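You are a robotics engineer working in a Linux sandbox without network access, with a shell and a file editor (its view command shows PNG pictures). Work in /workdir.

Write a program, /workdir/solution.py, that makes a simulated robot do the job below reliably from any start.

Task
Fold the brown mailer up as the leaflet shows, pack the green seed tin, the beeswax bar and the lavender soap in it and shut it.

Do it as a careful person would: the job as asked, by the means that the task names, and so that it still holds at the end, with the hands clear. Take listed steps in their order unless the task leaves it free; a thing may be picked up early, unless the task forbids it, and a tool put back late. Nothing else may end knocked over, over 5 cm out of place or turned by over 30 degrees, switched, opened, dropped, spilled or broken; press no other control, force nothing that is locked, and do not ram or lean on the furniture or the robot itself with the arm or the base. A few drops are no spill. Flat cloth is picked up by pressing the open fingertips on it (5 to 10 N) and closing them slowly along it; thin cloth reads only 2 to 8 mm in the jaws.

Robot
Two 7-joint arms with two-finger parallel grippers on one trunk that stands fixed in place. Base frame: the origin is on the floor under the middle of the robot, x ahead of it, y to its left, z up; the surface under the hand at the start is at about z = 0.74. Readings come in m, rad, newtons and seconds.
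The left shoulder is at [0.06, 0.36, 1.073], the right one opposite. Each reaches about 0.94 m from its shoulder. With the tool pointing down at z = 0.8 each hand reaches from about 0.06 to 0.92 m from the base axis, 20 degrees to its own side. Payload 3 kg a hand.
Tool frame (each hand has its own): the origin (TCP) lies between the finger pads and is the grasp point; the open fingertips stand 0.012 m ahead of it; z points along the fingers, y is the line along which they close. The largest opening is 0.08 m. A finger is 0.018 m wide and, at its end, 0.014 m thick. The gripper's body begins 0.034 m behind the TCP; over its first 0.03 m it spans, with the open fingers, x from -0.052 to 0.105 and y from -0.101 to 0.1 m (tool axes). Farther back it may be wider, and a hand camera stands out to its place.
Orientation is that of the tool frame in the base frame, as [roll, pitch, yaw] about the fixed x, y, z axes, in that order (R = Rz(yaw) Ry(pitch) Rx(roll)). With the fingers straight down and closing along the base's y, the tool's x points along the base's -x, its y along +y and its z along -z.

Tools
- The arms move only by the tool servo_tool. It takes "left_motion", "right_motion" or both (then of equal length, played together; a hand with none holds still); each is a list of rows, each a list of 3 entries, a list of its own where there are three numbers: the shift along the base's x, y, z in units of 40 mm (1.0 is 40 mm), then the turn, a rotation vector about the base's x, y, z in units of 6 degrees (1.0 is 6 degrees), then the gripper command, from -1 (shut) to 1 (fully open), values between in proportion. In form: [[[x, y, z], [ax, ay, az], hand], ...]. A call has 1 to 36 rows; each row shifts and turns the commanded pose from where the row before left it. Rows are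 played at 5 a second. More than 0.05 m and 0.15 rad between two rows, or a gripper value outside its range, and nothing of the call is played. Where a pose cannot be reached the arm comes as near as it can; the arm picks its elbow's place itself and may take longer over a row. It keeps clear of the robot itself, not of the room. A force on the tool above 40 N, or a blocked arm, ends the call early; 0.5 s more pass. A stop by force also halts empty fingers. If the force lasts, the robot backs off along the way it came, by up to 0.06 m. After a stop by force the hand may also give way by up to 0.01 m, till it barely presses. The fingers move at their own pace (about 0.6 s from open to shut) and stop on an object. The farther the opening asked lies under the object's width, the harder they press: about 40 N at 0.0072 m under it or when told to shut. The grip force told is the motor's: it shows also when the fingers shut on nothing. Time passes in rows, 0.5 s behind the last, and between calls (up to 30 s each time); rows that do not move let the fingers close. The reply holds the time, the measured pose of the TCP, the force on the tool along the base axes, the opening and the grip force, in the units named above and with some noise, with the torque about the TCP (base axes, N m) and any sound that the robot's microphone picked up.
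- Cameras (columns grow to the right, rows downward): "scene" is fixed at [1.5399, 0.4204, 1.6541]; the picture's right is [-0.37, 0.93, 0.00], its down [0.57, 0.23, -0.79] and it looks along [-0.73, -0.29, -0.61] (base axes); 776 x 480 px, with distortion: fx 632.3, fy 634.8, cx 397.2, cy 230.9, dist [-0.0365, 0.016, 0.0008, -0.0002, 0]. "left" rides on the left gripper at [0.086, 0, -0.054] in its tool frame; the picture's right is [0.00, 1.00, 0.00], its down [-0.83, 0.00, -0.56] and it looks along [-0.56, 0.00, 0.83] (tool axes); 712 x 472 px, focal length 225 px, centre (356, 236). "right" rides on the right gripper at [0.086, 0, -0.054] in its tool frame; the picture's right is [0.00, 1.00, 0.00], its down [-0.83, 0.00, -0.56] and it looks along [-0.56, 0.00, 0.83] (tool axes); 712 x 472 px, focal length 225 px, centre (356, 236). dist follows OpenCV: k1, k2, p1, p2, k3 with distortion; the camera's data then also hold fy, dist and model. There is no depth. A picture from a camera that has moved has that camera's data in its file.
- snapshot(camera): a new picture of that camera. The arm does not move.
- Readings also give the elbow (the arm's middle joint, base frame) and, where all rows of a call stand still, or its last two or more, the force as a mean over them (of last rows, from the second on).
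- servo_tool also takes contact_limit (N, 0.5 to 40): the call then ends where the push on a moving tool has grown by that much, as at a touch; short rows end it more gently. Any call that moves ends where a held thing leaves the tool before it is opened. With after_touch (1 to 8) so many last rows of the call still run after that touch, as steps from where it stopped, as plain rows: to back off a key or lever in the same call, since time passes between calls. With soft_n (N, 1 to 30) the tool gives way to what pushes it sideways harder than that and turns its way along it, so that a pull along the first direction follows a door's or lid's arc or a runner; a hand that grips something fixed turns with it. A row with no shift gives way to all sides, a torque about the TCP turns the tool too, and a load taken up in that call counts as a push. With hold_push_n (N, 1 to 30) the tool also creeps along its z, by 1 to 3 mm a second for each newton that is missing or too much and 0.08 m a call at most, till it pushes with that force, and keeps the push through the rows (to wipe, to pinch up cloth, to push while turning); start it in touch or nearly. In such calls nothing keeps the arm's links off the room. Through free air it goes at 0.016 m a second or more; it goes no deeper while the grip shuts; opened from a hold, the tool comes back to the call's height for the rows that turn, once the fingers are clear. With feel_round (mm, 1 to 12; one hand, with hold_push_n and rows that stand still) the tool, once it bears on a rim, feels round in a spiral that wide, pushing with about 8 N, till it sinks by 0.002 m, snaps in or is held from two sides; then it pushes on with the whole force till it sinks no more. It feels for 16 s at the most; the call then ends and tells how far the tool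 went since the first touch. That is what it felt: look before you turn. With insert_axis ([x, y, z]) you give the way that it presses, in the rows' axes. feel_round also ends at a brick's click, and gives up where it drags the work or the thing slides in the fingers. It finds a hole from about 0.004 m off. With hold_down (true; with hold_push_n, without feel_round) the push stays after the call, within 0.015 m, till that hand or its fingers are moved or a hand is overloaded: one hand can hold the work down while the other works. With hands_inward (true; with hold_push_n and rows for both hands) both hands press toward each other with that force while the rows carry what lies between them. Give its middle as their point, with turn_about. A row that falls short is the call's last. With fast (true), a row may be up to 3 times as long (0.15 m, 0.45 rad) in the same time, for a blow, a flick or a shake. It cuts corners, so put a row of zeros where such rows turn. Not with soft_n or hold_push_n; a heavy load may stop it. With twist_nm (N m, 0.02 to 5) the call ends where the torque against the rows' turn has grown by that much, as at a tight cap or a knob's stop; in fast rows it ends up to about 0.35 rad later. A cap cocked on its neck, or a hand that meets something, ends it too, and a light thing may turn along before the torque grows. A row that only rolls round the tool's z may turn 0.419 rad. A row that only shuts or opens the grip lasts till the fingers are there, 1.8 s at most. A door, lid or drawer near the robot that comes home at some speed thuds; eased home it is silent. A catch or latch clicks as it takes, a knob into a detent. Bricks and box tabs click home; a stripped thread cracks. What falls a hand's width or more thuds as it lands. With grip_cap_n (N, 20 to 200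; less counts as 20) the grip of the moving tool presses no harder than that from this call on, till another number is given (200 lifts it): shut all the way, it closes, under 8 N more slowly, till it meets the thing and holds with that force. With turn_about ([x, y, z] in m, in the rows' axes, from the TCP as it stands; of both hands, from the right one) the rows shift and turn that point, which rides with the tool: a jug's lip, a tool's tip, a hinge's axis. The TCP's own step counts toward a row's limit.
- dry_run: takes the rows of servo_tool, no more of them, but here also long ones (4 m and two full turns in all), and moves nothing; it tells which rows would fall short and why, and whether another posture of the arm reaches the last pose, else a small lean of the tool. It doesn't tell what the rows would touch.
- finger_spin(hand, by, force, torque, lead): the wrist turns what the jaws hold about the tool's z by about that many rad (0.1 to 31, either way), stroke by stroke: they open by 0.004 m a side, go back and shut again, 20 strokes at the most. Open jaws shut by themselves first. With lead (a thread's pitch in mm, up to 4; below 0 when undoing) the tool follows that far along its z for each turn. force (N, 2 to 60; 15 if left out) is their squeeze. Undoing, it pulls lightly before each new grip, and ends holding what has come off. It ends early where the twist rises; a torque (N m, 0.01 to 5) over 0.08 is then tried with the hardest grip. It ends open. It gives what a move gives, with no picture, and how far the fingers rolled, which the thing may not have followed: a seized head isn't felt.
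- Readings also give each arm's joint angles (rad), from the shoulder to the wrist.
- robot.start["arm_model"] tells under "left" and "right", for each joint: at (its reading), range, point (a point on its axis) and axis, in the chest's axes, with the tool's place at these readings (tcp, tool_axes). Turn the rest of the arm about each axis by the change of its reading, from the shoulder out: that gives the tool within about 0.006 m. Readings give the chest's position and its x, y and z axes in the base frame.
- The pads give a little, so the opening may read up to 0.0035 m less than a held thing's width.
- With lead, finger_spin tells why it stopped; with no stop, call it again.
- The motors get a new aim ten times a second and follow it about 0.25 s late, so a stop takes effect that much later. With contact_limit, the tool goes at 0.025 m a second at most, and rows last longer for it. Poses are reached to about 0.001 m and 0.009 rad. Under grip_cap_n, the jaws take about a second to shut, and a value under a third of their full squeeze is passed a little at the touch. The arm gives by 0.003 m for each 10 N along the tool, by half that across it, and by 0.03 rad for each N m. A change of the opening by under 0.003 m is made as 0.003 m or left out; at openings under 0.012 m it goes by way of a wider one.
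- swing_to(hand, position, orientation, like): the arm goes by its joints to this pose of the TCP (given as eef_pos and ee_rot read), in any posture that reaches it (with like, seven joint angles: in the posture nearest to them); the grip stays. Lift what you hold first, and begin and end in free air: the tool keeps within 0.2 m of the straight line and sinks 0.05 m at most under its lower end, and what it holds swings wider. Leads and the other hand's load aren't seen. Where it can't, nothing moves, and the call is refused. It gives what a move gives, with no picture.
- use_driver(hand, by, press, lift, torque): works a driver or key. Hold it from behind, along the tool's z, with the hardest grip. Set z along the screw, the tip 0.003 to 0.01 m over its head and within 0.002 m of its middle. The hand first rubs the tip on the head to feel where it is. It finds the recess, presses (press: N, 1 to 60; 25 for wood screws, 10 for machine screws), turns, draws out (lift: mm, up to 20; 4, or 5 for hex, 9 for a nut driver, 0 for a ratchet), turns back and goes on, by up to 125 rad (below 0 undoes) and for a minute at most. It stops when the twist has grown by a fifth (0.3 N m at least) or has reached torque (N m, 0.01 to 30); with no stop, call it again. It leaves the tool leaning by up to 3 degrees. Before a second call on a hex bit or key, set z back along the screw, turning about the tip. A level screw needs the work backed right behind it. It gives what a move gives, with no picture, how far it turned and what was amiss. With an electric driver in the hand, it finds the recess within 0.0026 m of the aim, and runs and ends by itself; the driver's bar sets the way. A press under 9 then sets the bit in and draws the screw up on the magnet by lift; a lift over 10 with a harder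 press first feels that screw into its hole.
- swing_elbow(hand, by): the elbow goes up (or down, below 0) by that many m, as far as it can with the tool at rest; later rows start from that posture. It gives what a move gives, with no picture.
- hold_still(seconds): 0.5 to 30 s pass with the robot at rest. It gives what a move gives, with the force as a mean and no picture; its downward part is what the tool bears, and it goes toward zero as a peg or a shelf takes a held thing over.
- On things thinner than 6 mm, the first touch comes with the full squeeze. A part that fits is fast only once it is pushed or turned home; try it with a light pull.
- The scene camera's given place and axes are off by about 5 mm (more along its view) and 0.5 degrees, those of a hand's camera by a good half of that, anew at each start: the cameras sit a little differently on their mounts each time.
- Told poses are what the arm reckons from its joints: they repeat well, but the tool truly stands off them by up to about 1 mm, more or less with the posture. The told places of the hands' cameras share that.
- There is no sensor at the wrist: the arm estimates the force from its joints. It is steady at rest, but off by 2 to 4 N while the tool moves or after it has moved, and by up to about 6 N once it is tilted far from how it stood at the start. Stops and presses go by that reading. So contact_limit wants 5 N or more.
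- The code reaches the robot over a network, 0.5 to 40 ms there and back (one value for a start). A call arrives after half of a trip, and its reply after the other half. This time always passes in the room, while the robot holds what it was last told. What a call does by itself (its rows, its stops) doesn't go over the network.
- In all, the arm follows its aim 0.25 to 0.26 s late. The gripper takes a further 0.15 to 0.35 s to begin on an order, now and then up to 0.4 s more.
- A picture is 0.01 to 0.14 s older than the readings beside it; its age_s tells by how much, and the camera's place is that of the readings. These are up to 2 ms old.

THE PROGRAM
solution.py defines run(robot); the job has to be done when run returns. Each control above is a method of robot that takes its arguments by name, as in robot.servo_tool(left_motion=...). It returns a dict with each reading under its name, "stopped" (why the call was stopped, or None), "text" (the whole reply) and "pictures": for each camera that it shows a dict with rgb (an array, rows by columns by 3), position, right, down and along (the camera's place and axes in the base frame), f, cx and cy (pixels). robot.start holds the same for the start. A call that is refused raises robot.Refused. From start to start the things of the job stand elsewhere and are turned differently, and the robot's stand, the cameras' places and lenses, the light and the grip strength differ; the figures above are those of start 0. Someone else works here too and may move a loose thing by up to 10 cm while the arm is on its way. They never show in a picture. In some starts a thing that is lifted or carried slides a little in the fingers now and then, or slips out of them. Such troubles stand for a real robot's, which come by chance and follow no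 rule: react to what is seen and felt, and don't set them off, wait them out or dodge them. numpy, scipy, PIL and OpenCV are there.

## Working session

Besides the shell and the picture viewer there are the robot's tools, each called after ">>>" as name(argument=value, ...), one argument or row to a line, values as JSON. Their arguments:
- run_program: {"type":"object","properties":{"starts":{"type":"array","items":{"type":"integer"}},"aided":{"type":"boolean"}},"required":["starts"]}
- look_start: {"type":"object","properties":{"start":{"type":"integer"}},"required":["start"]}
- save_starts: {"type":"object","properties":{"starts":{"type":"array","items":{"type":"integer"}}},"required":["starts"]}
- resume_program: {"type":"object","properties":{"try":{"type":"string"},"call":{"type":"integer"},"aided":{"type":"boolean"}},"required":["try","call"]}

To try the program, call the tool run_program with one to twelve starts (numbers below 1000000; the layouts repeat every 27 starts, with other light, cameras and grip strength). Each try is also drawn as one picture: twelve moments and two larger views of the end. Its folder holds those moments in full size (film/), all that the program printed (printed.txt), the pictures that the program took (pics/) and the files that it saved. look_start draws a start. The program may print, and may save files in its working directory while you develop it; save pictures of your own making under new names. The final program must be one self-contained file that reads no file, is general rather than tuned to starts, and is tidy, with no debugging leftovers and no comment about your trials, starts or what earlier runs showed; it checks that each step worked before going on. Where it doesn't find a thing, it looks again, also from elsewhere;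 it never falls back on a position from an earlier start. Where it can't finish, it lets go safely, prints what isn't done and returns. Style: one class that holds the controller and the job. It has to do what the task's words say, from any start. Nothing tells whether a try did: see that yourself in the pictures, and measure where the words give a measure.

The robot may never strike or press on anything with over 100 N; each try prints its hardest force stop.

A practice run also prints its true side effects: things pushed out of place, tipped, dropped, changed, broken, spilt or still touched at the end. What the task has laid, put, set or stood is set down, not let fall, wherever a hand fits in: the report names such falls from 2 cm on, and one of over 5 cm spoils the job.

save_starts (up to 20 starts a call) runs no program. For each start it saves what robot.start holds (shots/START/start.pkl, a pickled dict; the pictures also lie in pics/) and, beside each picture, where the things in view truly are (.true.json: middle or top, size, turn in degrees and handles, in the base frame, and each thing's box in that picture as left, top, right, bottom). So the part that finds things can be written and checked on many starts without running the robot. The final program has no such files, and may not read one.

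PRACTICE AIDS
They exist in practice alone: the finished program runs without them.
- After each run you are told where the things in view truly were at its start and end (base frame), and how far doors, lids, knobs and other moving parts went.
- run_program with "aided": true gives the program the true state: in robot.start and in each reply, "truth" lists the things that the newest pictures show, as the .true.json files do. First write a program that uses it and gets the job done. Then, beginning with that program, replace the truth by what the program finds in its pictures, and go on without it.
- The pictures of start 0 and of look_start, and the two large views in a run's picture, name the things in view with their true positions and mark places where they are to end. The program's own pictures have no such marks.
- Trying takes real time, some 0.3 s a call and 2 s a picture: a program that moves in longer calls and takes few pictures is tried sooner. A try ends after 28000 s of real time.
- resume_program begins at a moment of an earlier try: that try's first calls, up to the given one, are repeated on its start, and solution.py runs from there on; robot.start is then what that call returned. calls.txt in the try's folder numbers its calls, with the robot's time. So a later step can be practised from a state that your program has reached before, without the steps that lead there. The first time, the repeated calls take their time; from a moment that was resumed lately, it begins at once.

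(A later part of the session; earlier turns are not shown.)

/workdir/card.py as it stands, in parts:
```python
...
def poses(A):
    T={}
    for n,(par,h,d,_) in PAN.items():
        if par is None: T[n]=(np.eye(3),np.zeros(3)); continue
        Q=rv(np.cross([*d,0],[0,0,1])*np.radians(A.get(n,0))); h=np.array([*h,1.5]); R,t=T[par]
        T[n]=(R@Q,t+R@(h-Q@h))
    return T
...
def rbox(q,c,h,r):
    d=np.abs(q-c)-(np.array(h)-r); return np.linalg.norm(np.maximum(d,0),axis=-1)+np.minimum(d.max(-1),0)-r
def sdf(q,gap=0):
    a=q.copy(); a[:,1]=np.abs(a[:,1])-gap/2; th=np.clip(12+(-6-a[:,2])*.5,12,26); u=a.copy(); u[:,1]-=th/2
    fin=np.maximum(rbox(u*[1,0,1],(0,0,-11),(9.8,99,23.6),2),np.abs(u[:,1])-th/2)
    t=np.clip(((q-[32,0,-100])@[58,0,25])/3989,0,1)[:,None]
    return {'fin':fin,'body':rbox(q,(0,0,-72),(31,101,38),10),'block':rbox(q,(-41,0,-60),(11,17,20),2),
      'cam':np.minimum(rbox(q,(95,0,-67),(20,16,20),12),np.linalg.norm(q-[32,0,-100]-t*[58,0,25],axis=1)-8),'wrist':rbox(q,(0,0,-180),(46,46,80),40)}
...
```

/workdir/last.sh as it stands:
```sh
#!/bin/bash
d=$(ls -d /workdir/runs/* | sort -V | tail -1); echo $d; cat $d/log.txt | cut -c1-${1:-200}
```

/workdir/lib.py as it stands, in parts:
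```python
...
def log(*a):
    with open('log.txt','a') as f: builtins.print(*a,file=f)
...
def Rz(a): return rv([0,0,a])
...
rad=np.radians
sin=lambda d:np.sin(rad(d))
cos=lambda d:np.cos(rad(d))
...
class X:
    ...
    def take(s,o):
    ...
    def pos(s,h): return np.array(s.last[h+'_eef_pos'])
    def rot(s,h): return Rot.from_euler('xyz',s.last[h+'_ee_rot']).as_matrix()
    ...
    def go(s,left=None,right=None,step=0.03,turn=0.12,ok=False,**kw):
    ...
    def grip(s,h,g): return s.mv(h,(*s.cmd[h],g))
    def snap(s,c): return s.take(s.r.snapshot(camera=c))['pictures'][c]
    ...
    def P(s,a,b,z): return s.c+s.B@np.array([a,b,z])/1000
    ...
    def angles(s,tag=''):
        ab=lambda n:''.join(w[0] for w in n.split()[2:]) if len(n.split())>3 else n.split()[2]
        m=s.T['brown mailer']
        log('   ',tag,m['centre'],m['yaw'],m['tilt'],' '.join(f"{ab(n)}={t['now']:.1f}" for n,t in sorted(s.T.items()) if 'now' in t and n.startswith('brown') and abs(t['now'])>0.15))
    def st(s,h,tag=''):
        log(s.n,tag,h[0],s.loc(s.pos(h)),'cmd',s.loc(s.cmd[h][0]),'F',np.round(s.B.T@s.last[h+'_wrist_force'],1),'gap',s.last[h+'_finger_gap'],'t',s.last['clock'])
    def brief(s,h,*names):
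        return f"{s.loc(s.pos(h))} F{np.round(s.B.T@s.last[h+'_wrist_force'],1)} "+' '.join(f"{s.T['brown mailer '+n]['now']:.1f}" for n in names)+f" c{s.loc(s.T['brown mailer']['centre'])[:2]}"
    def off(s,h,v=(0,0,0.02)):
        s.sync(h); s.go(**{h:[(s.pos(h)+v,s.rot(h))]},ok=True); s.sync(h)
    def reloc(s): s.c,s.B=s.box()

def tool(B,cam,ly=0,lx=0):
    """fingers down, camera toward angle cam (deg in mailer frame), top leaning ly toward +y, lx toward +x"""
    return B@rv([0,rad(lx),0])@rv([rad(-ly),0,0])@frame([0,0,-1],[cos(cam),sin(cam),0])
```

View /workdir/runs/025_start14/film.png

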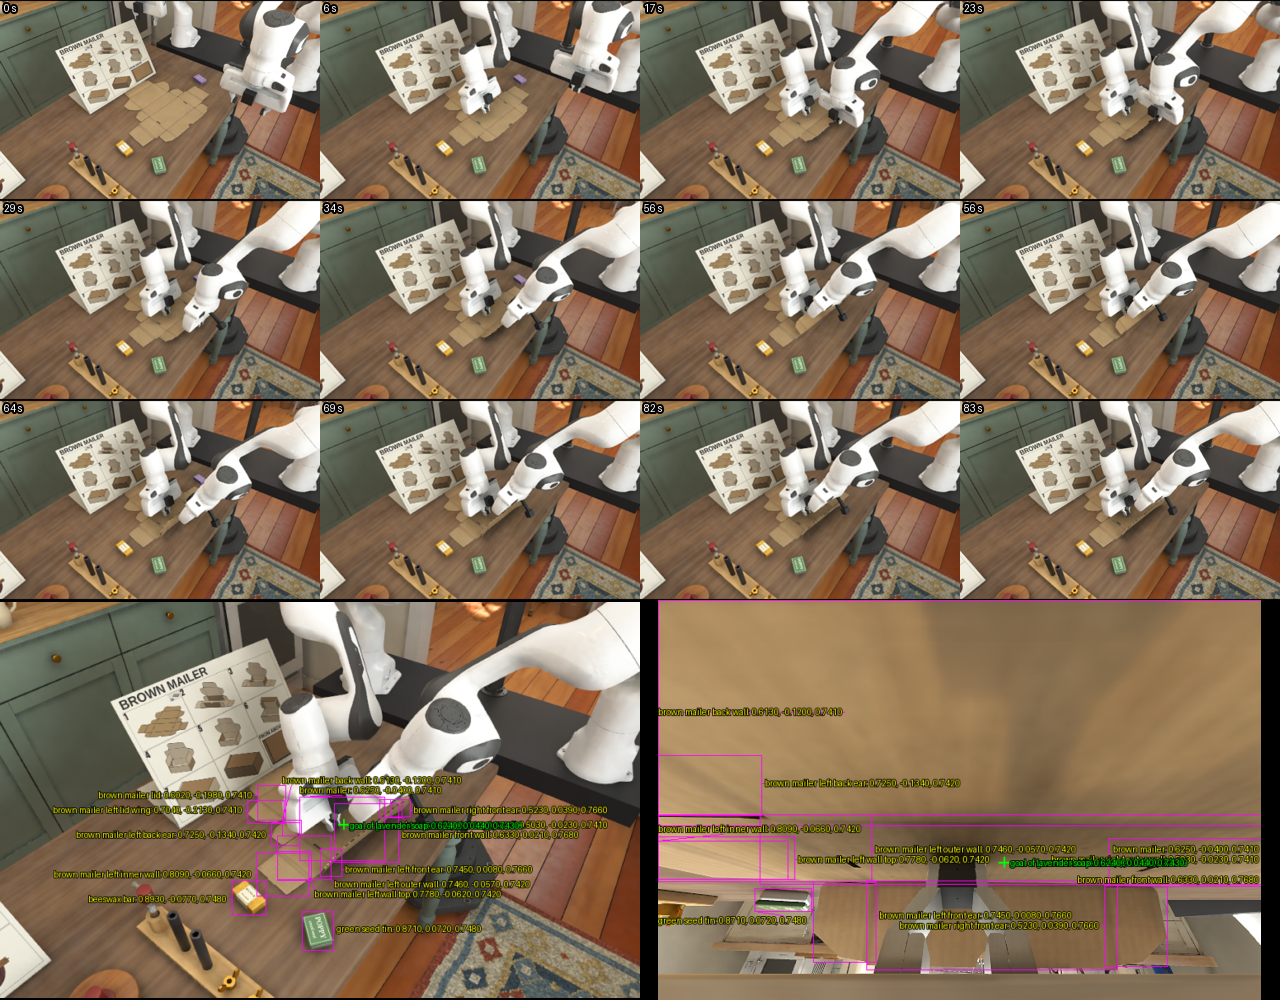

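View /workdir/pics/l.png

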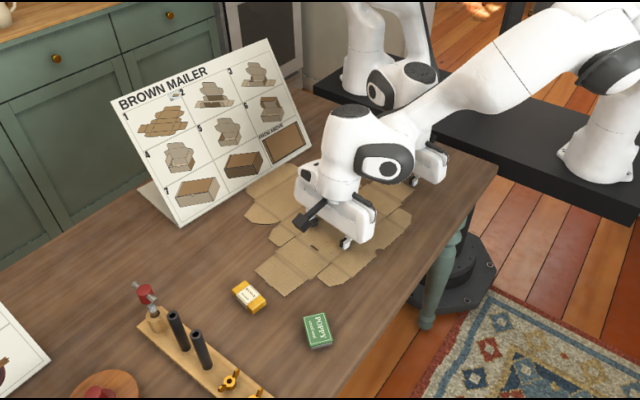

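```bash
cd /workdir
cat >> lib.py <<'E'

def ang(x,n): return x.T['brown mailer '+n]['now']
def wall(x,s,th,r,R,u=0,w=10,lean=0):
    """TCP pose with the fingertip's edge on the outer face of the wall at y=s*51.5"""
    ed=R@[0,0,.0126]+x.B@[0,-s*cos(lean),sin(lean)]*w/1000
    return (x.P(u,s*(51.5+r*cos(th)+1.5*sin(th)),1.5+r*sin(th)-1.5*cos(th))-ed,R)
def tip(x,p,R,*g): return (x.P(*p)-R@[0,0,.0126],R,*g)
def hold(x,h,p,R,n=25,up=70):
    q=tip(x,(p[0],p[1],11),R)[0]
    x.go(**{h:[(q+[0,0,up/1000],R),(q,R)]},step=.015)
    x.go(**{h:[x.cmd[h]]*4},hold_push_n=n,hold_down=True); x.st(h,'hold'); x.reloc()
E
cat > solution.py <<'E'
import sys,os
sys.path.insert(0,'/workdir')
from lib import *
@guarded
def run(robot):
    x=X(robot); P=x.P; B=x.B; x.snap('scene'); x.reloc(); B=x.B; x.angles()
    x.g['left']=x.g['right']=-1
    x.off('right',(0,0,.01))
    x.go(right=[(x.pos('right')+[0,-.05,.12],x.rot('right'))],left=[(x.pos('left')+[0,.04,.05],x.rot('left'))])
    R=tool(B,180,-4)
    x.go(left=[(*tip(x,(0,-60,100),tool(B,-90)),0),tip(x,(0,-58,100),R),tip(x,(0,-54,34),R)],right=[([.55,-.2,1.0],x.rot('right'))])
    x.grip('left',-1); x.st('left','grip'); x.angles()
    p,R=x.cmd['left']
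    x.go(left=[(p+[0,0,.05],R)],step=.01); x.snap('scene'); x.angles('lifted'); x.st('left')
    Q=Rz(rad(8)); t=np.array([.60,.05,.74])+Q@(p-x.c)
    x.go(left=[(t+[0,0,.05],Q@R),(t,Q@R)],step=.01); x.angles('down'); x.st('left')
    x.grip('left',-.3); x.go(left=[(t+[0,0,.07],Q@R)]); x.reloc(); B=x.B; x.angles('free')
    x.go(left=[(*tip(x,(0,-20,110),tool(B,-90,-10)),-1)])
    H=tool(B,-90,-22)
    x.go(left=[tip(x,(-10,-10,75),H),tip(x,(-10,-15,40),H)],step=.01)
    hold(x,'left',(-10,-28),H,up=15); B=x.B; x.angles('held')
    R=tool(B,180,1)
    w=lambda th,r:wall(x,1,th,r,R,0,12,1)
    p,_=w(.08,220)
    x.go(right=[(p+[0,.08,.15],R),(p+[0,0,.03],R),(p,R)],step=.015)
    N=('back wall','lid','tuck flap')
    for th,r in((.08,206),(1,205),(3,203),(6,200),(12,196),(20,192),(30,188),(45,185),(60,185)):
        x.go(right=[w(th,r)],step=.003 if th<10 else .008); log(th,x.brief('right',*N))
    x.snap('scene')
E
```

```text
(no output)
```

>>> resume_program(
  try="025_start14",
  call=32,
  aided=true,
)

```text
start 14: the program ran to its end; ended at 108 s after 25 calls; force stops 0; side effects: swap box is still touched; swap box front is still touched; picture: runs/026_start14/film.png
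truly, at the start (base frame, m): brown mailer middle [0.621, -0.043, 0.742], turned 172.0 degrees; green seed tin middle [0.871, 0.072, 0.748], turned 52.0 degrees; brown mailer inside top [0.621, -0.047, 0.743], turned 172.0 degrees; beeswax bar middle [0.893, -0.077, 0.748], turned 81.0 degrees; lavender soap middle [0.347, -0.061, 0.749], turned -107.0 degrees; mailer leaflet middle [0.632, -0.403, 0.873], turned 174.0 degrees; brown mailer front wall middle [0.633, 0.037, 0.742], turned to 0.0 degrees (shut 90.0, open 0.0); brown mailer right front ear middle [0.522, 0.052, 0.742], turned to -0.0 degrees (shut 90.0, open 0.0); brown mailer tuck flap middle [0.587, -0.275, 0.742], turned to -0.0 degrees (shut 90.0, open 0.0); brown mailer right lid wing middle [0.496, -0.186, 0.742], turned to 0.0 degrees (shut 90.0, open 0.0); brown mailer left front ear middle [0.744, 0.019, 0.742], turned to -0.0 degrees (shut 90.0, open 0.0); brown mailer lid middle [0.598, -0.201, 0.742], turned to 0.0 degrees (shut 90.0, open 0.0); brown mailer right back ear middle [0.499, -0.105, 0.741], turned to 0.0 degrees (shut 90.0, open 0.0); brown mailer back wall middle [0.61, -0.123, 0.741], turned to 0.0 degrees (shut 90.0, open 0.0); brown mailer left lid wing middle [0.7, -0.216, 0.742], turned to 0.0 degrees (shut 90.0, open 0.0); brown mailer right outer wall middle [0.5, -0.025, 0.742], turned to -0.0 degrees (shut 90.0, open 0.0)
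truly, at the end (base frame, m): brown mailer middle [0.6, 0.089, 0.741], turned 180.0 degrees; green seed tin middle [0.871, 0.072, 0.748], turned 52.0 degrees; brown mailer inside top [0.6, 0.085, 0.743], turned 180.0 degrees; beeswax bar middle [0.893, -0.077, 0.748], turned 81.0 degrees; lavender soap middle [0.347, -0.061, 0.749], turned -107.0 degrees; brown mailer front wall middle [0.601, 0.121, 0.763], turned to 132.7 degrees (shut 90.0, open 0.0); brown mailer back wall middle [0.6, 0.008, 0.742], turned to 0.1 degrees (shut 90.0, open 0.0); brown mailer left front ear middle [0.713, 0.124, 0.765], turned to -10.9 degrees (shut 90.0, open 0.0); brown mailer left outer wall middle [0.723, 0.088, 0.742], turned to 0.4 degrees (shut 90.0, open 0.0); brown mailer left back ear middle [0.712, 0.009, 0.742], turned to 0.0 degrees (shut 90.0, open 0.0); brown mailer right front ear middle [0.489, 0.125, 0.765], turned to -10.9 degrees (shut 90.0, open 0.0); brown mailer right outer wall middle [0.478, 0.089, 0.742], turned to 0.4 degrees (shut 90.0, open 0.0); brown mailer right back ear middle [0.488, 0.01, 0.742], turned to 0.1 degrees (shut 90.0, open 0.0); brown mailer left wall top middle [0.755, 0.088, 0.742], turned to -0.0 degrees (shut 90.0, open 0.0); brown mailer lid middle [0.6, -0.071, 0.742], turned to -0.2 degrees (shut 90.0, open 0.0); brown mailer right wall top middle [0.446, 0.089, 0.742], turned to -0.0 degrees (shut 90.0, open 0.0)
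truly, parts that move: brown mailer front wall turns from 90 (shut) to 0 (open) degrees: 0 at the start, 0 to 145.1 on the way, 132.7 at the end; brown mailer right front ear turns from 90 (shut) to 0 (open) degrees: -0 at the start, -24.4 to -0 on the way, -10.9 at the end; brown mailer tuck flap turns from 90 (shut) to 0 (open) degrees: -0 at the start, -0 to 1.7 on the way, 0.8 at the end; brown mailer right lid wing turns from 90 (shut) to 0 (open) degrees: 0 at the start, 0 to 0 on the way, 0 at the end; brown mailer left front ear turns from 90 (shut) to 0 (open) degrees: -0 at the start, -24.4 to -0 on the way, -10.9 at the end; brown mailer lid turns from 90 (shut) to 0 (open) degrees: 0 at the start, -0.2 to 6.7 on the way, -0.2 at the end; brown mailer right back ear turns from 90 (shut) to 0 (open) degrees: 0 at the start, 0 to 0.1 on the way, 0.1 at the end; brown mailer back wall turns from 90 (shut) to 0 (open) degrees: 0 at the start, 0 to 5.6 on the way, 0.1 at the end
```

```bash
cd /workdir; ./last.sh
```

```text
/workdir/runs/026_start14
     [0.624, -0.04, 0.741] 172.0 0 fw=86.4 lfe=-10.9 rfe=-10.9
5 grip l [  0.1 -54.9  46.6] cmd [ -0.  -54.9  46.6] F [-0.3 -2.1 -0.4] gap 0.0027 t 72.4
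     [0.623, -0.04, 0.742] 172.0 0 fw=86.2 lfe=-10.9 rfe=-10.9
    lifted [0.623, -0.039, 0.783] 172.0 9 fw=77.1 lfe=-10.9 rfe=-10.9
7  l [  0.2 -55.   95.8] cmd [ -0.  -54.9  96.6] F [ 0.9 -1.3 -1.8] gap 0.0027 t 74.2
    down [0.599, 0.05, 0.742] 180.0 0 fw=85.8 lfe=-10.9 rfe=-10.9
8  l [  44.4 -141.3   46.6] cmd [  43.9 -140.1   46.6] F [ 2.7 -1.8  4. ] gap 0.0027 t 77.9
    free [0.599, 0.05, 0.742] 180.0 0 fw=85.8 lfe=-10.9 rfe=-10.9
14 hold l [ -9.2 -34.9  30.9] cmd [-10.  -32.7  22.7] F [ 7.1 -2.9 23.3] gap 0.0 t 88.4
    held [0.6, 0.05, 0.742] 180.0 0 fw=83.9 lfe=-10.9 lid=0.5 rfe=-10.9
0.08 [  2.2 274.6  11.9] F[ 3.  14.   4.4] -0.0 0.5 0.0 c[0. 0.]
1 [  1.9 272.3  13.3] F[1.2 9.8 0.1] 0.3 0.5 0.0 c[-1. -2.]
3 [  2.  270.5  19.9] F[0.8 9.5 0.2] 1.1 1.9 0.0 c[-1. -4.]
6 [  2.1 265.7  30.4] F[-0.9  6.4  1.1] 2.9 3.4 0.0 c[-2. -7.]
12 [  2.4 257.9  50. ] F[-1.6  5.8  0.6] 5.6 6.7 1.7 c[ -2. -12.]
20 [  2.7 243.8  75.7] F[ 1.5 -0.8  0.7] 0.1 -0.2 0.8 c[  0. -39.]
30 [  3.2 226.5 104.3] F[-0.6  0.3  0.1] 0.1 -0.2 0.8 c[  0. -39.]
45 [  2.6 195.3 141.6] F[ 1.   0.9 -0.1] 0.1 -0.2 0.8 c[  0. -39.]
60 [  2.6 157.1 170.7] F[ 2.4 -1.1 -0.4] 0.1 -0.2 0.8 c[  0. -39.]
```

```bash
cd /workdir
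cat > solution.py <<'E'
import sys,os
sys.path.insert(0,'/workdir')
from lib import *
@guarded
def run(robot):
    x=X(robot); P=x.P; x.snap('scene'); x.reloc(); B=x.B; x.angles()
    x.g['left']=x.g['right']=-1
    R=tool(B,180,1); H=tool(B,-90,-22)
    x.go(left=[tip(x,(-10,0,130),H)],right=[tip(x,(0,200,100),R)])
    hold(x,'right',(0,200),R,n=12)
    x.go(left=[tip(x,(-10,20,100),H),tip(x,(-10,20,10),H),tip(x,(-10,-28,10),H)],step=.01); x.angles('swept')
    hold(x,'left',(-10,-28),H,up=1); B=x.B; x.angles('held')
    x.off('right')
    R=tool(B,180,1)
    w=lambda th,r:wall(x,1,th,r,R,0,12,1)
    p,_=w(.08,220)
    x.go(right=[(p+[0,0,.02],R),(p,R)],step=.015)
    N=('back wall','lid','tuck flap')
    for th,r in((.08,206),(1,205),(3,204),(6,202),(12,198),(20,192),(30,186),(45,180),(60,180)):
        x.go(right=[w(th,r)],step=.003 if th<10 else .008); log(th,x.brief('right',*N))
    x.snap('scene')
E
```

```text
(no output)
```

>>> resume_program(
  try="026_start14",
  call=42,
  aided=true,
)

```text
start 14: the program ran to its end; ended at 93 s after 7 calls; force stops 1, the hardest at 40 N; side effects: swap box is still touched; swap box lid is still touched; swap box flap is still touched; picture: runs/027_start14/film.png
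truly, at the start (base frame, m): brown mailer middle [0.621, -0.043, 0.742], turned 172.0 degrees; green seed tin middle [0.871, 0.072, 0.748], turned 52.0 degrees; brown mailer inside top [0.621, -0.047, 0.743], turned 172.0 degrees; beeswax bar middle [0.893, -0.077, 0.748], turned 81.0 degrees; lavender soap middle [0.347, -0.061, 0.749], turned -107.0 degrees; mailer leaflet middle [0.632, -0.403, 0.873], turned 174.0 degrees; brown mailer front wall middle [0.633, 0.037, 0.742], turned to 0.0 degrees (shut 90.0, open 0.0); brown mailer right front ear middle [0.522, 0.052, 0.742], turned to -0.0 degrees (shut 90.0, open 0.0); brown mailer tuck flap middle [0.587, -0.275, 0.742], turned to -0.0 degrees (shut 90.0, open 0.0); brown mailer right lid wing middle [0.496, -0.186, 0.742], turned to 0.0 degrees (shut 90.0, open 0.0); brown mailer left front ear middle [0.744, 0.019, 0.742], turned to -0.0 degrees (shut 90.0, open 0.0); brown mailer lid middle [0.598, -0.201, 0.742], turned to 0.0 degrees (shut 90.0, open 0.0); brown mailer right back ear middle [0.499, -0.105, 0.741], turned to 0.0 degrees (shut 90.0, open 0.0); brown mailer back wall middle [0.61, -0.123, 0.741], turned to 0.0 degrees (shut 90.0, open 0.0); brown mailer left lid wing middle [0.7, -0.216, 0.742], turned to 0.0 degrees (shut 90.0, open 0.0); brown mailer right outer wall middle [0.5, -0.025, 0.742], turned to -0.0 degrees (shut 90.0, open 0.0)
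truly, at the end (base frame, m): brown mailer middle [0.599, 0.051, 0.742], turned -180.0 degrees; green seed tin middle [0.871, 0.072, 0.748], turned 52.0 degrees; brown mailer inside top [0.599, 0.047, 0.743], turned -180.0 degrees; beeswax bar middle [0.893, -0.077, 0.748], turned 81.0 degrees; lavender soap middle [0.347, -0.061, 0.749], turned -107.0 degrees; brown mailer front wall middle [0.599, 0.11, 0.769], turned to 74.2 degrees (shut 90.0, open 0.0); brown mailer tuck flap middle [0.599, -0.184, 0.742], turned to 0.0 degrees (shut 90.0, open 0.0); brown mailer lid middle [0.599, -0.109, 0.741], turned to -0.0 degrees (shut 90.0, open 0.0); brown mailer left front ear middle [0.711, 0.114, 0.767], turned to -10.9 degrees (shut 90.0, open 0.0); brown mailer right lid wing middle [0.496, -0.109, 0.742], turned to 0.0 degrees (shut 90.0, open 0.0); brown mailer back wall middle [0.599, -0.03, 0.742], turned to 0.0 degrees (shut 90.0, open 0.0); brown mailer left lid wing middle [0.702, -0.109, 0.742], turned to 0.0 degrees (shut 90.0, open 0.0); brown mailer left outer wall middle [0.722, 0.051, 0.742], turned to 0.0 degrees (shut 90.0, open 0.0); brown mailer right front ear middle [0.487, 0.114, 0.767], turned to -10.9 degrees (shut 90.0, open 0.0); brown mailer right outer wall middle [0.477, 0.051, 0.742], turned to 0.0 degrees (shut 90.0, open 0.0); brown mailer left wall top middle [0.754, 0.051, 0.742], turned to -0.0 degrees (shut 90.0, open 0.0)
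truly, parts that move: brown mailer front wall turns from 90 (shut) to 0 (open) degrees: 0 at the start, 0 to 86.4 on the way, 74.2 at the end; brown mailer right front ear turns from 90 (shut) to 0 (open) degrees: -0 at the start, -10.9 to -0 on the way, -10.9 at the end; brown mailer tuck flap turns from 90 (shut) to 0 (open) degrees: -0 at the start, -0 to -0 on the way, 0 at the end; brown mailer right lid wing turns from 90 (shut) to 0 (open) degrees: 0 at the start, 0 to 0 on the way, 0 at the end; brown mailer left front ear turns from 90 (shut) to 0 (open) degrees: -0 at the start, -10.9 to -0 on the way, -10.9 at the end; brown mailer lid turns from 90 (shut) to 0 (open) degrees: 0 at the start, 0 to 0.5 on the way, -0 at the end; brown mailer right back ear turns from 90 (shut) to 0 (open) degrees: 0 at the start, 0 to 0 on the way, 0 at the end; brown mailer back wall turns from 90 (shut) to 0 (open) degrees: 0 at the start, 0 to 0.1 on the way, 0 at the end
```

```bash
cd /workdir; ./last.sh
```

```text
/workdir/runs/027_start14
     [0.599, 0.05, 0.742] 180.0 0 fw=85.8 lfe=-10.9 rfe=-10.9
4 hold r [ -0.4 199.4  14.7] cmd [ -0.  200.2  23.6] F [ 5.6  2.  13. ] gap 0.0 t 87.1
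    swept [0.599, 0.05, 0.742] 180.0 0 fw=75.0 lfe=-10.9 rfe=-10.9
  stopped: 7 stopped in row 3 (left hand): the force on the tool passed its limit at 40 N ; the commanded pose is now the measured one
     [0.599, 0.051, 0.741] -180.0 0 fw=74.2 lfe=-10.9 rfe=-10.9
ABORT
```

```bash
cd /workdir; ls runs/027_start14/film; tail -3 runs/027_start14/joints.txt | cut -c1-400; cat runs/027_start14/calls.txt | tail -8; cat runs/027_start14/printed.txt | tail -5 | cut -c1-300
```

```text
00_58s.png
01_64s.png
02_64s.png
03_71s.png
04_78s.png
05_78s.png
06_80s.png
07_80s.png
08_86s.png
09_91s.png
10_91s.png
11_93s.png
[[0.6093, 0.0812, 0.7619], [-3.14, 0.386, 1.565], [-0.239, 0.848, 0.63, 2.016, -0.257, 0.318, -1.141], [0.5994, -0.1494, 0.7548], [-3.129, -0.003, -0.002], [-0.197, 0.752, 0.529, 2.03, -0.707, 0.539, -2.304]]
[[0.6097, 0.0822, 0.763], [-3.14, 0.384, 1.567], [-0.243, 0.846, 0.632, 2.016, -0.257, 0.321, -1.143], [0.5994, -0.1494, 0.7547], [-3.129, -0.003, -0.002], [-0.197, 0.752, 0.529, 2.028, -0.707, 0.539, -2.304]]
[[0.6096, 0.08, 0.7571], [-3.14, 0.384, 1.567], [-0.23, 0.859, 0.621, 2.009, -0.26, 0.311, -1.14], [0.5992, -0.1493, 0.7549], [-3.128, -0.002, -0.002], [-0.199, 0.75, 0.531, 2.03, -0.705, 0.539, -2.306]]
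42 80.2 s servo_tool
43 80.2 s snapshot
44 83.8 s servo_tool
45 85.8 s servo_tool
46 87.1 s servo_tool
47 91.3 s servo_tool
48 92.2 s servo_tool
49 93.2 s servo_tool
```

View /workdir/runs/027_start14/film.png

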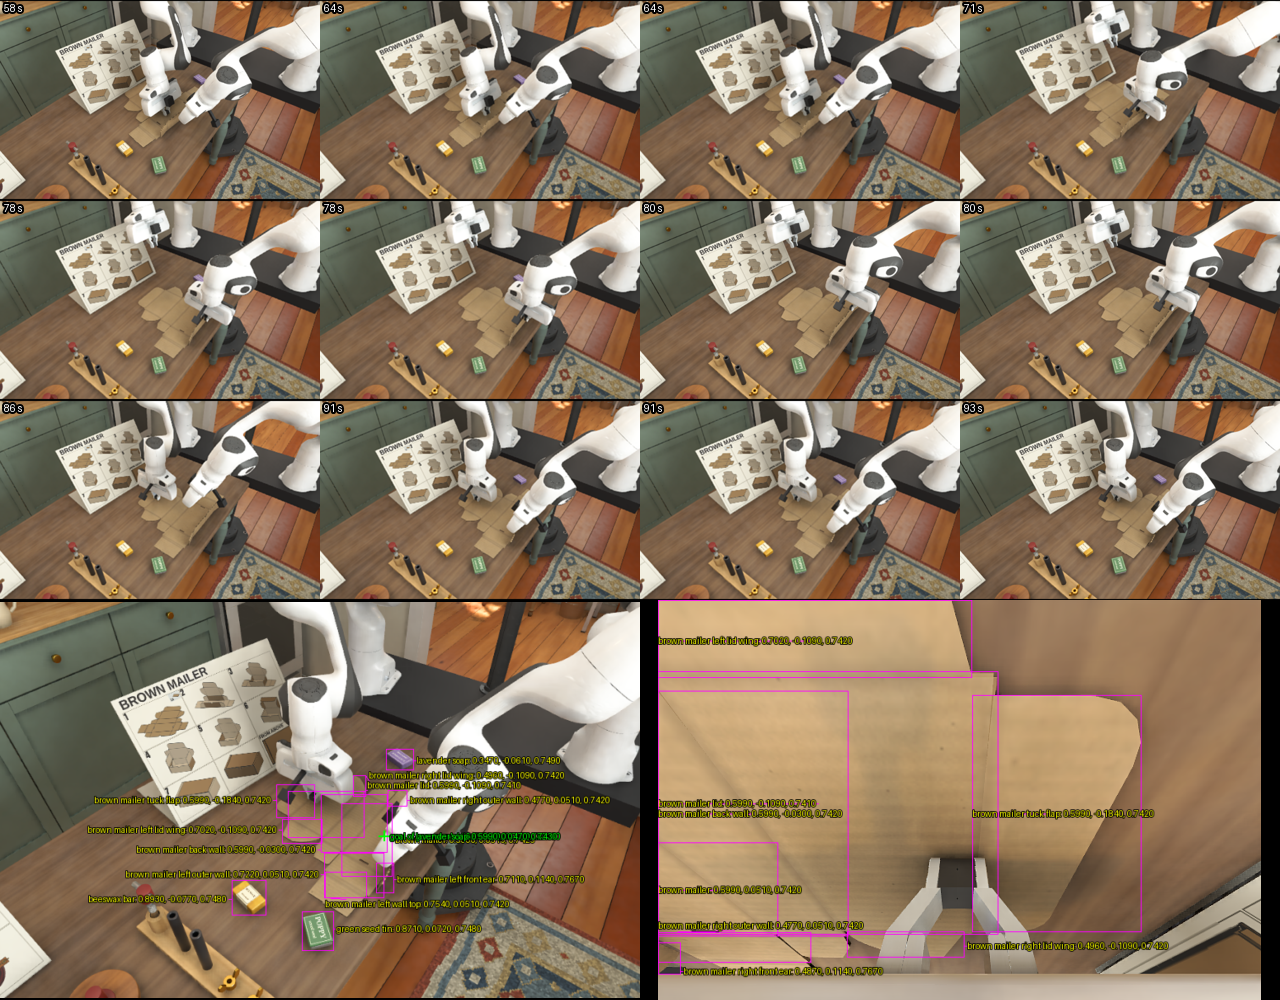

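```bash
cd /workdir
python - <<'E'
s=open('lib.py').read()
s=s.replace("    x.go(**{h:[x.cmd[h]]*4},hold_push_n=n,hold_down=True)","    x.go(**{h:[x.cmd[h]]*4},hold_push_n=8,hold_down=True)\n    if n>8: x.go(**{h:[x.cmd[h]]*4},hold_push_n=n,hold_down=True)\n    pass")
open('lib.py','w').write(s)
s=open('card.py').read()
s=s.replace("'body':rbox(q,(0,0,-72),(31,101,38),10)","'body':np.minimum(rbox(q,(0,0,-72),(21,101,38),6),rbox(q,(0,0,-105),(31,40,15),10))")
open('card.py','w').write(s)
s=open('solution.py').read()
s=s.replace("n=12","n=8")
open('solution.py','w').write(s)
E
```

```text
(no output)
```

>>> resume_program(
  try="026_start14",
  call=42,
  aided=true,
)

```text
start 14: the program ran to its end; ended at 104 s after 15 calls; force stops 1, the hardest at 43 N; side effects: swap box is still touched; picture: runs/028_start14/film.png
truly, at the start (base frame, m): brown mailer middle [0.621, -0.043, 0.742], turned 172.0 degrees; green seed tin middle [0.871, 0.072, 0.748], turned 52.0 degrees; brown mailer inside top [0.621, -0.047, 0.743], turned 172.0 degrees; beeswax bar middle [0.893, -0.077, 0.748], turned 81.0 degrees; lavender soap middle [0.347, -0.061, 0.749], turned -107.0 degrees; mailer leaflet middle [0.632, -0.403, 0.873], turned 174.0 degrees; brown mailer front wall middle [0.633, 0.037, 0.742], turned to 0.0 degrees (shut 90.0, open 0.0); brown mailer right front ear middle [0.522, 0.052, 0.742], turned to -0.0 degrees (shut 90.0, open 0.0); brown mailer tuck flap middle [0.587, -0.275, 0.742], turned to -0.0 degrees (shut 90.0, open 0.0); brown mailer right lid wing middle [0.496, -0.186, 0.742], turned to 0.0 degrees (shut 90.0, open 0.0); brown mailer left front ear middle [0.744, 0.019, 0.742], turned to -0.0 degrees (shut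 90.0, open 0.0); brown mailer lid middle [0.598, -0.201, 0.742], turned to 0.0 degrees (shut 90.0, open 0.0); brown mailer right back ear middle [0.499, -0.105, 0.741], turned to 0.0 degrees (shut 90.0, open 0.0); brown mailer back wall middle [0.61, -0.123, 0.741], turned to 0.0 degrees (shut 90.0, open 0.0); brown mailer left lid wing middle [0.7, -0.216, 0.742], turned to 0.0 degrees (shut 90.0, open 0.0); brown mailer right outer wall middle [0.5, -0.025, 0.742], turned to -0.0 degrees (shut 90.0, open 0.0)
truly, at the end (base frame, m): brown mailer middle [0.601, 0.058, 0.742], turned 180.0 degrees; green seed tin middle [0.871, 0.072, 0.748], turned 52.0 degrees; brown mailer inside top [0.601, 0.054, 0.743], turned 180.0 degrees; beeswax bar middle [0.893, -0.077, 0.748], turned 81.0 degrees; lavender soap middle [0.347, -0.061, 0.749], turned -107.0 degrees; brown mailer front wall middle [0.601, 0.117, 0.769], turned to 74.1 degrees (shut 90.0, open 0.0); brown mailer tuck flap middle [0.6, -0.177, 0.742], turned to 1.1 degrees (shut 90.0, open 0.0); brown mailer back wall middle [0.601, -0.023, 0.741], turned to 0.1 degrees (shut 90.0, open 0.0); brown mailer left front ear middle [0.713, 0.121, 0.767], turned to -10.9 degrees (shut 90.0, open 0.0); brown mailer left outer wall middle [0.723, 0.057, 0.742], turned to 0.0 degrees (shut 90.0, open 0.0); brown mailer lid middle [0.6, -0.102, 0.742], turned to 0.0 degrees (shut 90.0, open 0.0); brown mailer right front ear middle [0.489, 0.121, 0.767], turned to -10.9 degrees (shut 90.0, open 0.0); brown mailer right outer wall middle [0.478, 0.058, 0.742], turned to 0.0 degrees (shut 90.0, open 0.0); brown mailer left back ear middle [0.713, -0.022, 0.742], turned to 0.0 degrees (shut 90.0, open 0.0); brown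 mailer left wall top middle [0.756, 0.057, 0.742], turned to -0.0 degrees (shut 90.0, open 0.0); brown mailer right back ear middle [0.488, -0.021, 0.742], turned to 0.0 degrees (shut 90.0, open 0.0)
truly, parts that move: brown mailer front wall turns from 90 (shut) to 0 (open) degrees: 0 at the start, 0 to 85.8 on the way, 74.1 at the end; brown mailer right front ear turns from 90 (shut) to 0 (open) degrees: -0 at the start, -10.9 to -0 on the way, -10.9 at the end; brown mailer tuck flap turns from 90 (shut) to 0 (open) degrees: -0 at the start, -0 to 2.8 on the way, 1.1 at the end; brown mailer right lid wing turns from 90 (shut) to 0 (open) degrees: 0 at the start, 0 to 0 on the way, 0 at the end; brown mailer left front ear turns from 90 (shut) to 0 (open) degrees: -0 at the start, -10.9 to -0 on the way, -10.9 at the end; brown mailer lid turns from 90 (shut) to 0 (open) degrees: 0 at the start, 0 to 5.4 on the way, 0 at the end; brown mailer right back ear turns from 90 (shut) to 0 (open) degrees: 0 at the start, 0 to 0 on the way, 0 at the end; brown mailer back wall turns from 90 (shut) to 0 (open) degrees: 0 at the start, 0 to 1.1 on the way, 0.1 at the end
```

```bash
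cd /workdir; ./last.sh
```

```text
/workdir/runs/028_start14
     [0.599, 0.05, 0.742] 180.0 0 fw=85.8 lfe=-10.9 rfe=-10.9
4 hold r [ -0.5 200.2  14.6] cmd [ -0.  200.2  23.6] F [2.5 0.9 7.8] gap 0.0 t 87.1
    swept [0.599, 0.05, 0.742] 180.0 0 fw=74.9 lfe=-10.9 rfe=-10.9
8 hold l [-11.3 -29.5  16.7] cmd [-10.  -32.7  22.7] F [ 6.7 -9.2 22.2] gap 0.0 t 95.0
    held [0.6, 0.05, 0.741] 180.0 0 fw=74.1 lfe=-10.9 rfe=-10.9
0.08 [ -0.1 276.1  12.4] F[ 3.8 10.5  2. ] -0.0 -0.0 -0.0 c[-1.  1.]
1 [ -0.3 275.8  15.2] F[ 2.7 11.5  0.2] 0.1 0.8 -0.0 c[-1.  1.]
3 [ -0.1 275.5  22.3] F[ 0.2 12.9 -0.3] 0.5 2.6 1.2 c[-1.  1.]
6 [ -0.6 273.4  33.4] F[-0.1 17.1  0.5] 1.1 5.4 2.8 c[-1.  1.]
  stopped: 15 stopped in row 3 (left hand): the force on the tool passed its limit at 43 N ; the commanded pose is now the measured one
     [0.601, 0.058, 0.742] 180.0 0 fw=74.1 lfe=-10.9 rfe=-10.9 tf=1.1
ABORT
```

```bash
cd /workdir; cat > solution.py <<'E'
import sys,os
sys.path.insert(0,'/workdir')
from lib import *
@guarded
def run(robot):
    x=X(robot); P=x.P; x.snap('scene'); x.reloc(); B=x.B; x.angles()
    x.g['left']=x.g['right']=-1
    x.off('right')
    R=tool(B,180,1)
    w=lambda th,r:wall(x,1,th,r,R,0,12,1)
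    p,_=w(.08,220)
    x.go(right=[(p+[0,0,.02],R),(p,R)],step=.015)
    N=('back wall','lid','tuck flap')
    for th,r in((.08,207),(1,207),(3,207),(6,207),(12,206),(20,204),(30,200),(45,192),(60,184),(70,180)):
        x.go(right=[w(th,r)],step=.003 if th<10 else .008); log(th,x.brief('right',*N))
    x.snap('scene'); x.angles()
E
```

```text
(no output)
```

>>> resume_program(
  try="028_start14",
  call=50,
  aided=true,
)

```text
start 14: the program ran to its end; ended at 99 s after 4 calls; force stops 1, the hardest at 40 N; side effects: swap box is still touched; picture: runs/029_start14/film.png
truly, at the start (base frame, m): brown mailer middle [0.621, -0.043, 0.742], turned 172.0 degrees; green seed tin middle [0.871, 0.072, 0.748], turned 52.0 degrees; brown mailer inside top [0.621, -0.047, 0.743], turned 172.0 degrees; beeswax bar middle [0.893, -0.077, 0.748], turned 81.0 degrees; lavender soap middle [0.347, -0.061, 0.749], turned -107.0 degrees; mailer leaflet middle [0.632, -0.403, 0.873], turned 174.0 degrees; brown mailer front wall middle [0.633, 0.037, 0.742], turned to 0.0 degrees (shut 90.0, open 0.0); brown mailer right front ear middle [0.522, 0.052, 0.742], turned to -0.0 degrees (shut 90.0, open 0.0); brown mailer tuck flap middle [0.587, -0.275, 0.742], turned to -0.0 degrees (shut 90.0, open 0.0); brown mailer right lid wing middle [0.496, -0.186, 0.742], turned to 0.0 degrees (shut 90.0, open 0.0); brown mailer left front ear middle [0.744, 0.019, 0.742], turned to -0.0 degrees (shut 90.0, open 0.0); brown mailer lid middle [0.598, -0.201, 0.742], turned to 0.0 degrees (shut 90.0, open 0.0); brown mailer right back ear middle [0.499, -0.105, 0.741], turned to 0.0 degrees (shut 90.0, open 0.0); brown mailer back wall middle [0.61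, -0.123, 0.741], turned to 0.0 degrees (shut 90.0, open 0.0); brown mailer left lid wing middle [0.7, -0.216, 0.742], turned to 0.0 degrees (shut 90.0, open 0.0); brown mailer right outer wall middle [0.5, -0.025, 0.742], turned to -0.0 degrees (shut 90.0, open 0.0)
truly, at the end (base frame, m): brown mailer middle [0.601, 0.049, 0.741], turned 180.0 degrees; green seed tin middle [0.871, 0.072, 0.748], turned 52.0 degrees; brown mailer inside top [0.601, 0.045, 0.743], turned 180.0 degrees; beeswax bar middle [0.893, -0.077, 0.748], turned 81.0 degrees; lavender soap middle [0.347, -0.061, 0.749], turned -107.0 degrees; brown mailer front wall middle [0.601, 0.109, 0.769], turned to 74.1 degrees (shut 90.0, open 0.0); brown mailer tuck flap middle [0.6, -0.185, 0.742], turned to -0.0 degrees (shut 90.0, open 0.0); brown mailer left front ear middle [0.713, 0.112, 0.767], turned to -10.9 degrees (shut 90.0, open 0.0); brown mailer back wall middle [0.6, -0.031, 0.741], turned to -0.0 degrees (shut 90.0, open 0.0); brown mailer left outer wall middle [0.723, 0.049, 0.742], turned to 0.0 degrees (shut 90.0, open 0.0); brown mailer lid middle [0.6, -0.11, 0.742], turned to 0.0 degrees (shut 90.0, open 0.0); brown mailer right front ear middle [0.489, 0.113, 0.767], turned to -10.9 degrees (shut 90.0, open 0.0); brown mailer right outer wall middle [0.478, 0.049, 0.742], turned to 0.0 degrees (shut 90.0, open 0.0); brown mailer left wall top middle [0.755, 0.049, 0.742], turned to -0.0 degrees (shut 90.0, open 0.0); brown mailer left back ear middle [0.713, -0.03, 0.742], turned to 0.0 degrees (shut 90.0, open 0.0); brown mailer left lid wing middle [0.703, -0.111, 0.742], turned to 0.0 degrees (shut 90.0, open 0.0)
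truly, parts that move: brown mailer front wall turns from 90 (shut) to 0 (open) degrees: 0 at the start, 0 to 85.8 on the way, 74.1 at the end; brown mailer right front ear turns from 90 (shut) to 0 (open) degrees: -0 at the start, -10.9 to -0 on the way, -10.9 at the end; brown mailer tuck flap turns from 90 (shut) to 0 (open) degrees: -0 at the start, -0 to -0 on the way, -0 at the end; brown mailer right lid wing turns from 90 (shut) to 0 (open) degrees: 0 at the start, 0 to 0 on the way, 0 at the end; brown mailer left front ear turns from 90 (shut) to 0 (open) degrees: -0 at the start, -10.9 to -0 on the way, -10.9 at the end; brown mailer lid turns from 90 (shut) to 0 (open) degrees: 0 at the start, 0 to 0.5 on the way, 0 at the end; brown mailer right back ear turns from 90 (shut) to 0 (open) degrees: 0 at the start, 0 to 0 on the way, 0 at the end; brown mailer back wall turns from 90 (shut) to 0 (open) degrees: 0 at the start, 0 to 0 on the way, -0 at the end
```

```bash
cd /workdir; ./last.sh
```

```text
/workdir/runs/029_start14
     [0.6, 0.05, 0.741] 180.0 0 fw=74.1 lfe=-10.9 rfe=-10.9
  stopped: 4 stopped in row 5 (left hand): the force on the tool passed its limit at 40 N ; the commanded pose is now the measured one
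     [0.601, 0.049, 0.741] 180.0 0 fw=74.1 lfe=-10.9 rfe=-10.9
ABORT
```

```bash
cd /workdir; cat > solution.py <<'E'
import sys,os
sys.path.insert(0,'/workdir')
from lib import *
@guarded
def run(robot):
    x=X(robot); P=x.P; x.snap('scene'); x.reloc(); B=x.B; x.angles()
    x.g['left']=x.g['right']=-1
    both=lambda t:log(t,x.brief('right'),x.brief('left'),np.round(x.last['left_torque'],2))
    both('start')
    x.off('right'); both('off')
    for i in range(3): x.take(robot.hold_still(seconds=1)); both('still')
    R=tool(B,180,1)
    w=lambda th,r:wall(x,1,th,r,R,0,12,1)
    p,_=w(.08,220)
    x.go(right=[(p+[0,0,.02],R),(p,R)],step=.015); both('down')
    for r in(216,212,210,209,208,207):
        o=x.go(right=[w(.08,r)],step=.003,ok=True); both(r)
        if o['stopped']: log(o['text'][:1500]); break
E
```

```text
(no output)
```

>>> resume_program(
  try="028_start14",
  call=50,
  aided=true,
)

```text
start 14: the program ran to its end; ended at 108 s after 12 calls; force stops 0; side effects: swap box is still touched; swap box flap is still touched; picture: runs/030_start14/film.png
truly, at the start (base frame, m): brown mailer middle [0.621, -0.043, 0.742], turned 172.0 degrees; green seed tin middle [0.871, 0.072, 0.748], turned 52.0 degrees; brown mailer inside top [0.621, -0.047, 0.743], turned 172.0 degrees; beeswax bar middle [0.893, -0.077, 0.748], turned 81.0 degrees; lavender soap middle [0.347, -0.061, 0.749], turned -107.0 degrees; mailer leaflet middle [0.632, -0.403, 0.873], turned 174.0 degrees; brown mailer front wall middle [0.633, 0.037, 0.742], turned to 0.0 degrees (shut 90.0, open 0.0); brown mailer right front ear middle [0.522, 0.052, 0.742], turned to -0.0 degrees (shut 90.0, open 0.0); brown mailer tuck flap middle [0.587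, -0.275, 0.742], turned to -0.0 degrees (shut 90.0, open 0.0); brown mailer right lid wing middle [0.496, -0.186, 0.742], turned to 0.0 degrees (shut 90.0, open 0.0); brown mailer left front ear middle [0.744, 0.019, 0.742], turned to -0.0 degrees (shut 90.0, open 0.0); brown mailer lid middle [0.598, -0.201, 0.742], turned to 0.0 degrees (shut 90.0, open 0.0); brown mailer right back ear middle [0.499, -0.105, 0.741], turned to 0.0 degrees (shut 90.0, open 0.0); brown mailer back wall middle [0.61, -0.123, 0.741], turned to 0.0 degrees (shut 90.0, open 0.0); brown mailer left lid wing middle [0.7, -0.216, 0.742], turned to 0.0 degrees (shut 90.0, open 0.0); brown mailer right outer wall middle [0.5, -0.025, 0.742], turned to -0.0 degrees (shut 90.0, open 0.0)
truly, at the end (base frame, m): brown mailer middle [0.601, 0.048, 0.741], turned 180.0 degrees; green seed tin middle [0.871, 0.072, 0.748], turned 52.0 degrees; beeswax bar middle [0.893, -0.077, 0.748], turned 81.0 degrees; lavender soap middle [0.347, -0.061, 0.749], turned -107.0 degrees; brown mailer front wall middle [0.601, 0.108, 0.769], turned to 74.1 degrees (shut 90.0, open 0.0); brown mailer tuck flap middle [0.6, -0.186, 0.742], turned to -0.0 degrees (shut 90.0, open 0.0); brown mailer left front ear middle [0.713, 0.111, 0.767], turned to -10.9 degrees (shut 90.0, open 0.0); brown mailer back wall middle [0.601, -0.032, 0.741], turned to -0.0 degrees (shut 90.0, open 0.0); brown mailer lid middle [0.6, -0.111, 0.742], turned to 0.0 degrees (shut 90.0, open 0.0); brown mailer left outer wall middle [0.723, 0.048, 0.742], turned to 0.0 degrees (shut 90.0, open 0.0); brown mailer right front ear middle [0.489, 0.112, 0.767], turned to -10.9 degrees (shut 90.0, open 0.0); brown mailer right outer wall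 middle [0.478, 0.049, 0.742], turned to 0.0 degrees (shut 90.0, open 0.0); brown mailer left wall top middle [0.756, 0.048, 0.742], turned to -0.0 degrees (shut 90.0, open 0.0); brown mailer left back ear middle [0.713, -0.031, 0.742], turned to 0.0 degrees (shut 90.0, open 0.0); brown mailer left lid wing middle [0.703, -0.112, 0.742], turned to 0.0 degrees (shut 90.0, open 0.0); brown mailer right lid wing middle [0.497, -0.111, 0.742], turned to 0.0 degrees (shut 90.0, open 0.0)
truly, parts that move: brown mailer front wall turns from 90 (shut) to 0 (open) degrees: 0 at the start, 0 to 74.1 on the way, 74.1 at the end; brown mailer right front ear turns from 90 (shut) to 0 (open) degrees: -0 at the start, -10.9 to -0 on the way, -10.9 at the end; brown mailer tuck flap turns from 90 (shut) to 0 (open) degrees: -0 at the start, -0 to -0 on the way, -0 at the end; brown mailer right lid wing turns from 90 (shut) to 0 (open) degrees: 0 at the start, 0 to 0 on the way, 0 at the end; brown mailer left front ear turns from 90 (shut) to 0 (open) degrees: -0 at the start, -10.9 to -0 on the way, -10.9 at the end; brown mailer lid turns from 90 (shut) to 0 (open) degrees: 0 at the start, 0 to 0.1 on the way, 0 at the end; brown mailer right back ear turns from 90 (shut) to 0 (open) degrees: 0 at the start, 0 to 0 on the way, 0 at the end; brown mailer back wall turns from 90 (shut) to 0 (open) degrees: 0 at the start, 0 to 0 on the way, -0 at the end
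```

```bash
cd /workdir; ./last.sh 260
```

```text
/workdir/runs/030_start14
     [0.6, 0.05, 0.741] 180.0 0 fw=74.1 lfe=-10.9 rfe=-10.9
start [  0.5 200.4  14.7] F[1.1 1.  6.6]  c[0. 0.] [-10.5 -29.3  16.7] F[ 6.7 -9.2 22.2]  c[0. 0.] [ 0.15  0.06 -0.02]
off [  1.  199.6  31. ] F[ 1.4  0.2 -0.4]  c[-0.  1.] [-10.9 -28.6  16.6] F[ 5.  -9.2 21.9]  c[-0.  1.] [0.08 0.13 0.04]
still [  0.9 199.8  31. ] F[1.3 0.  0. ]  c[-0.  1.] [-10.9 -28.5  16.6] F[ 5.1 -8.7 22.3]  c[-0.  1.] [0.1  0.14 0.03]
still [  0.9 199.8  31. ] F[ 1.2  0.  -0.1]  c[-0.  1.] [-11.  -28.5  16.6] F[ 4.9 -8.8 22.3]  c[-0.  1.] [0.1  0.15 0.03]
still [  0.9 199.8  31. ] F[1.2 0.  0. ]  c[-0.  1.] [-11.  -28.5  16.6] F[ 4.8 -8.7 22.3]  c[-0.  1.] [0.09 0.15 0.02]
down [ -0.8 283.3  14.3] F[-1.4 -1.2  4.4]  c[-1.  2.] [-11.6 -27.6  16.7] F[ 5.3 -8.6 23.1]  c[-1.  2.] [ 0.04  0.18 -0.04]
216 [ -0.2 279.7  13.3] F[-0.6  0.9  0.6]  c[-1.  2.] [-11.6 -27.6  16.7] F[ 5.7 -8.8 23.6]  c[-1.  2.] [ 0.05  0.19 -0.02]
212 [ -0.4 277.1  13. ] F[-0.9  3.2  1. ]  c[-1.  2.] [-11.6 -27.6  16.7] F[ 5.5 -9.1 23.5]  c[-1.  2.] [ 0.06  0.18 -0.02]
210 [ -0.4 276.8  12.6] F[-1.5  6.7  1.1]  c[-1.  2.] [-11.6 -27.6  16.7] F[ 6.1 -9.5 24.1]  c[-1.  2.] [ 0.06  0.18 -0.01]
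209 [ -0.4 276.8  12.6] F[-1.3  7.   0.9]  c[-1.  2.] [-11.6 -27.6  16.7] F[ 5.6 -9.1 23.7]  c[-1.  2.] [ 0.07  0.19 -0.04]
208 [ -0.4 276.6  12.6] F[-0.2  9.7  1.6]  c[-1.  2.] [-11.6 -27.6  16.7] F[ 5.4 -9.1 23.5]  c[-1.  2.] [ 0.06  0.18 -0.03]
207 [ -0.5 276.4  12.6] F[ 0.8 12.2  2.1]  c[-1.  2.] [-11.6 -27.6  16.7] F[ 5.5 -9.2 23.5]  c[-1.  2.] [ 0.06  0.18 -0.02]
```

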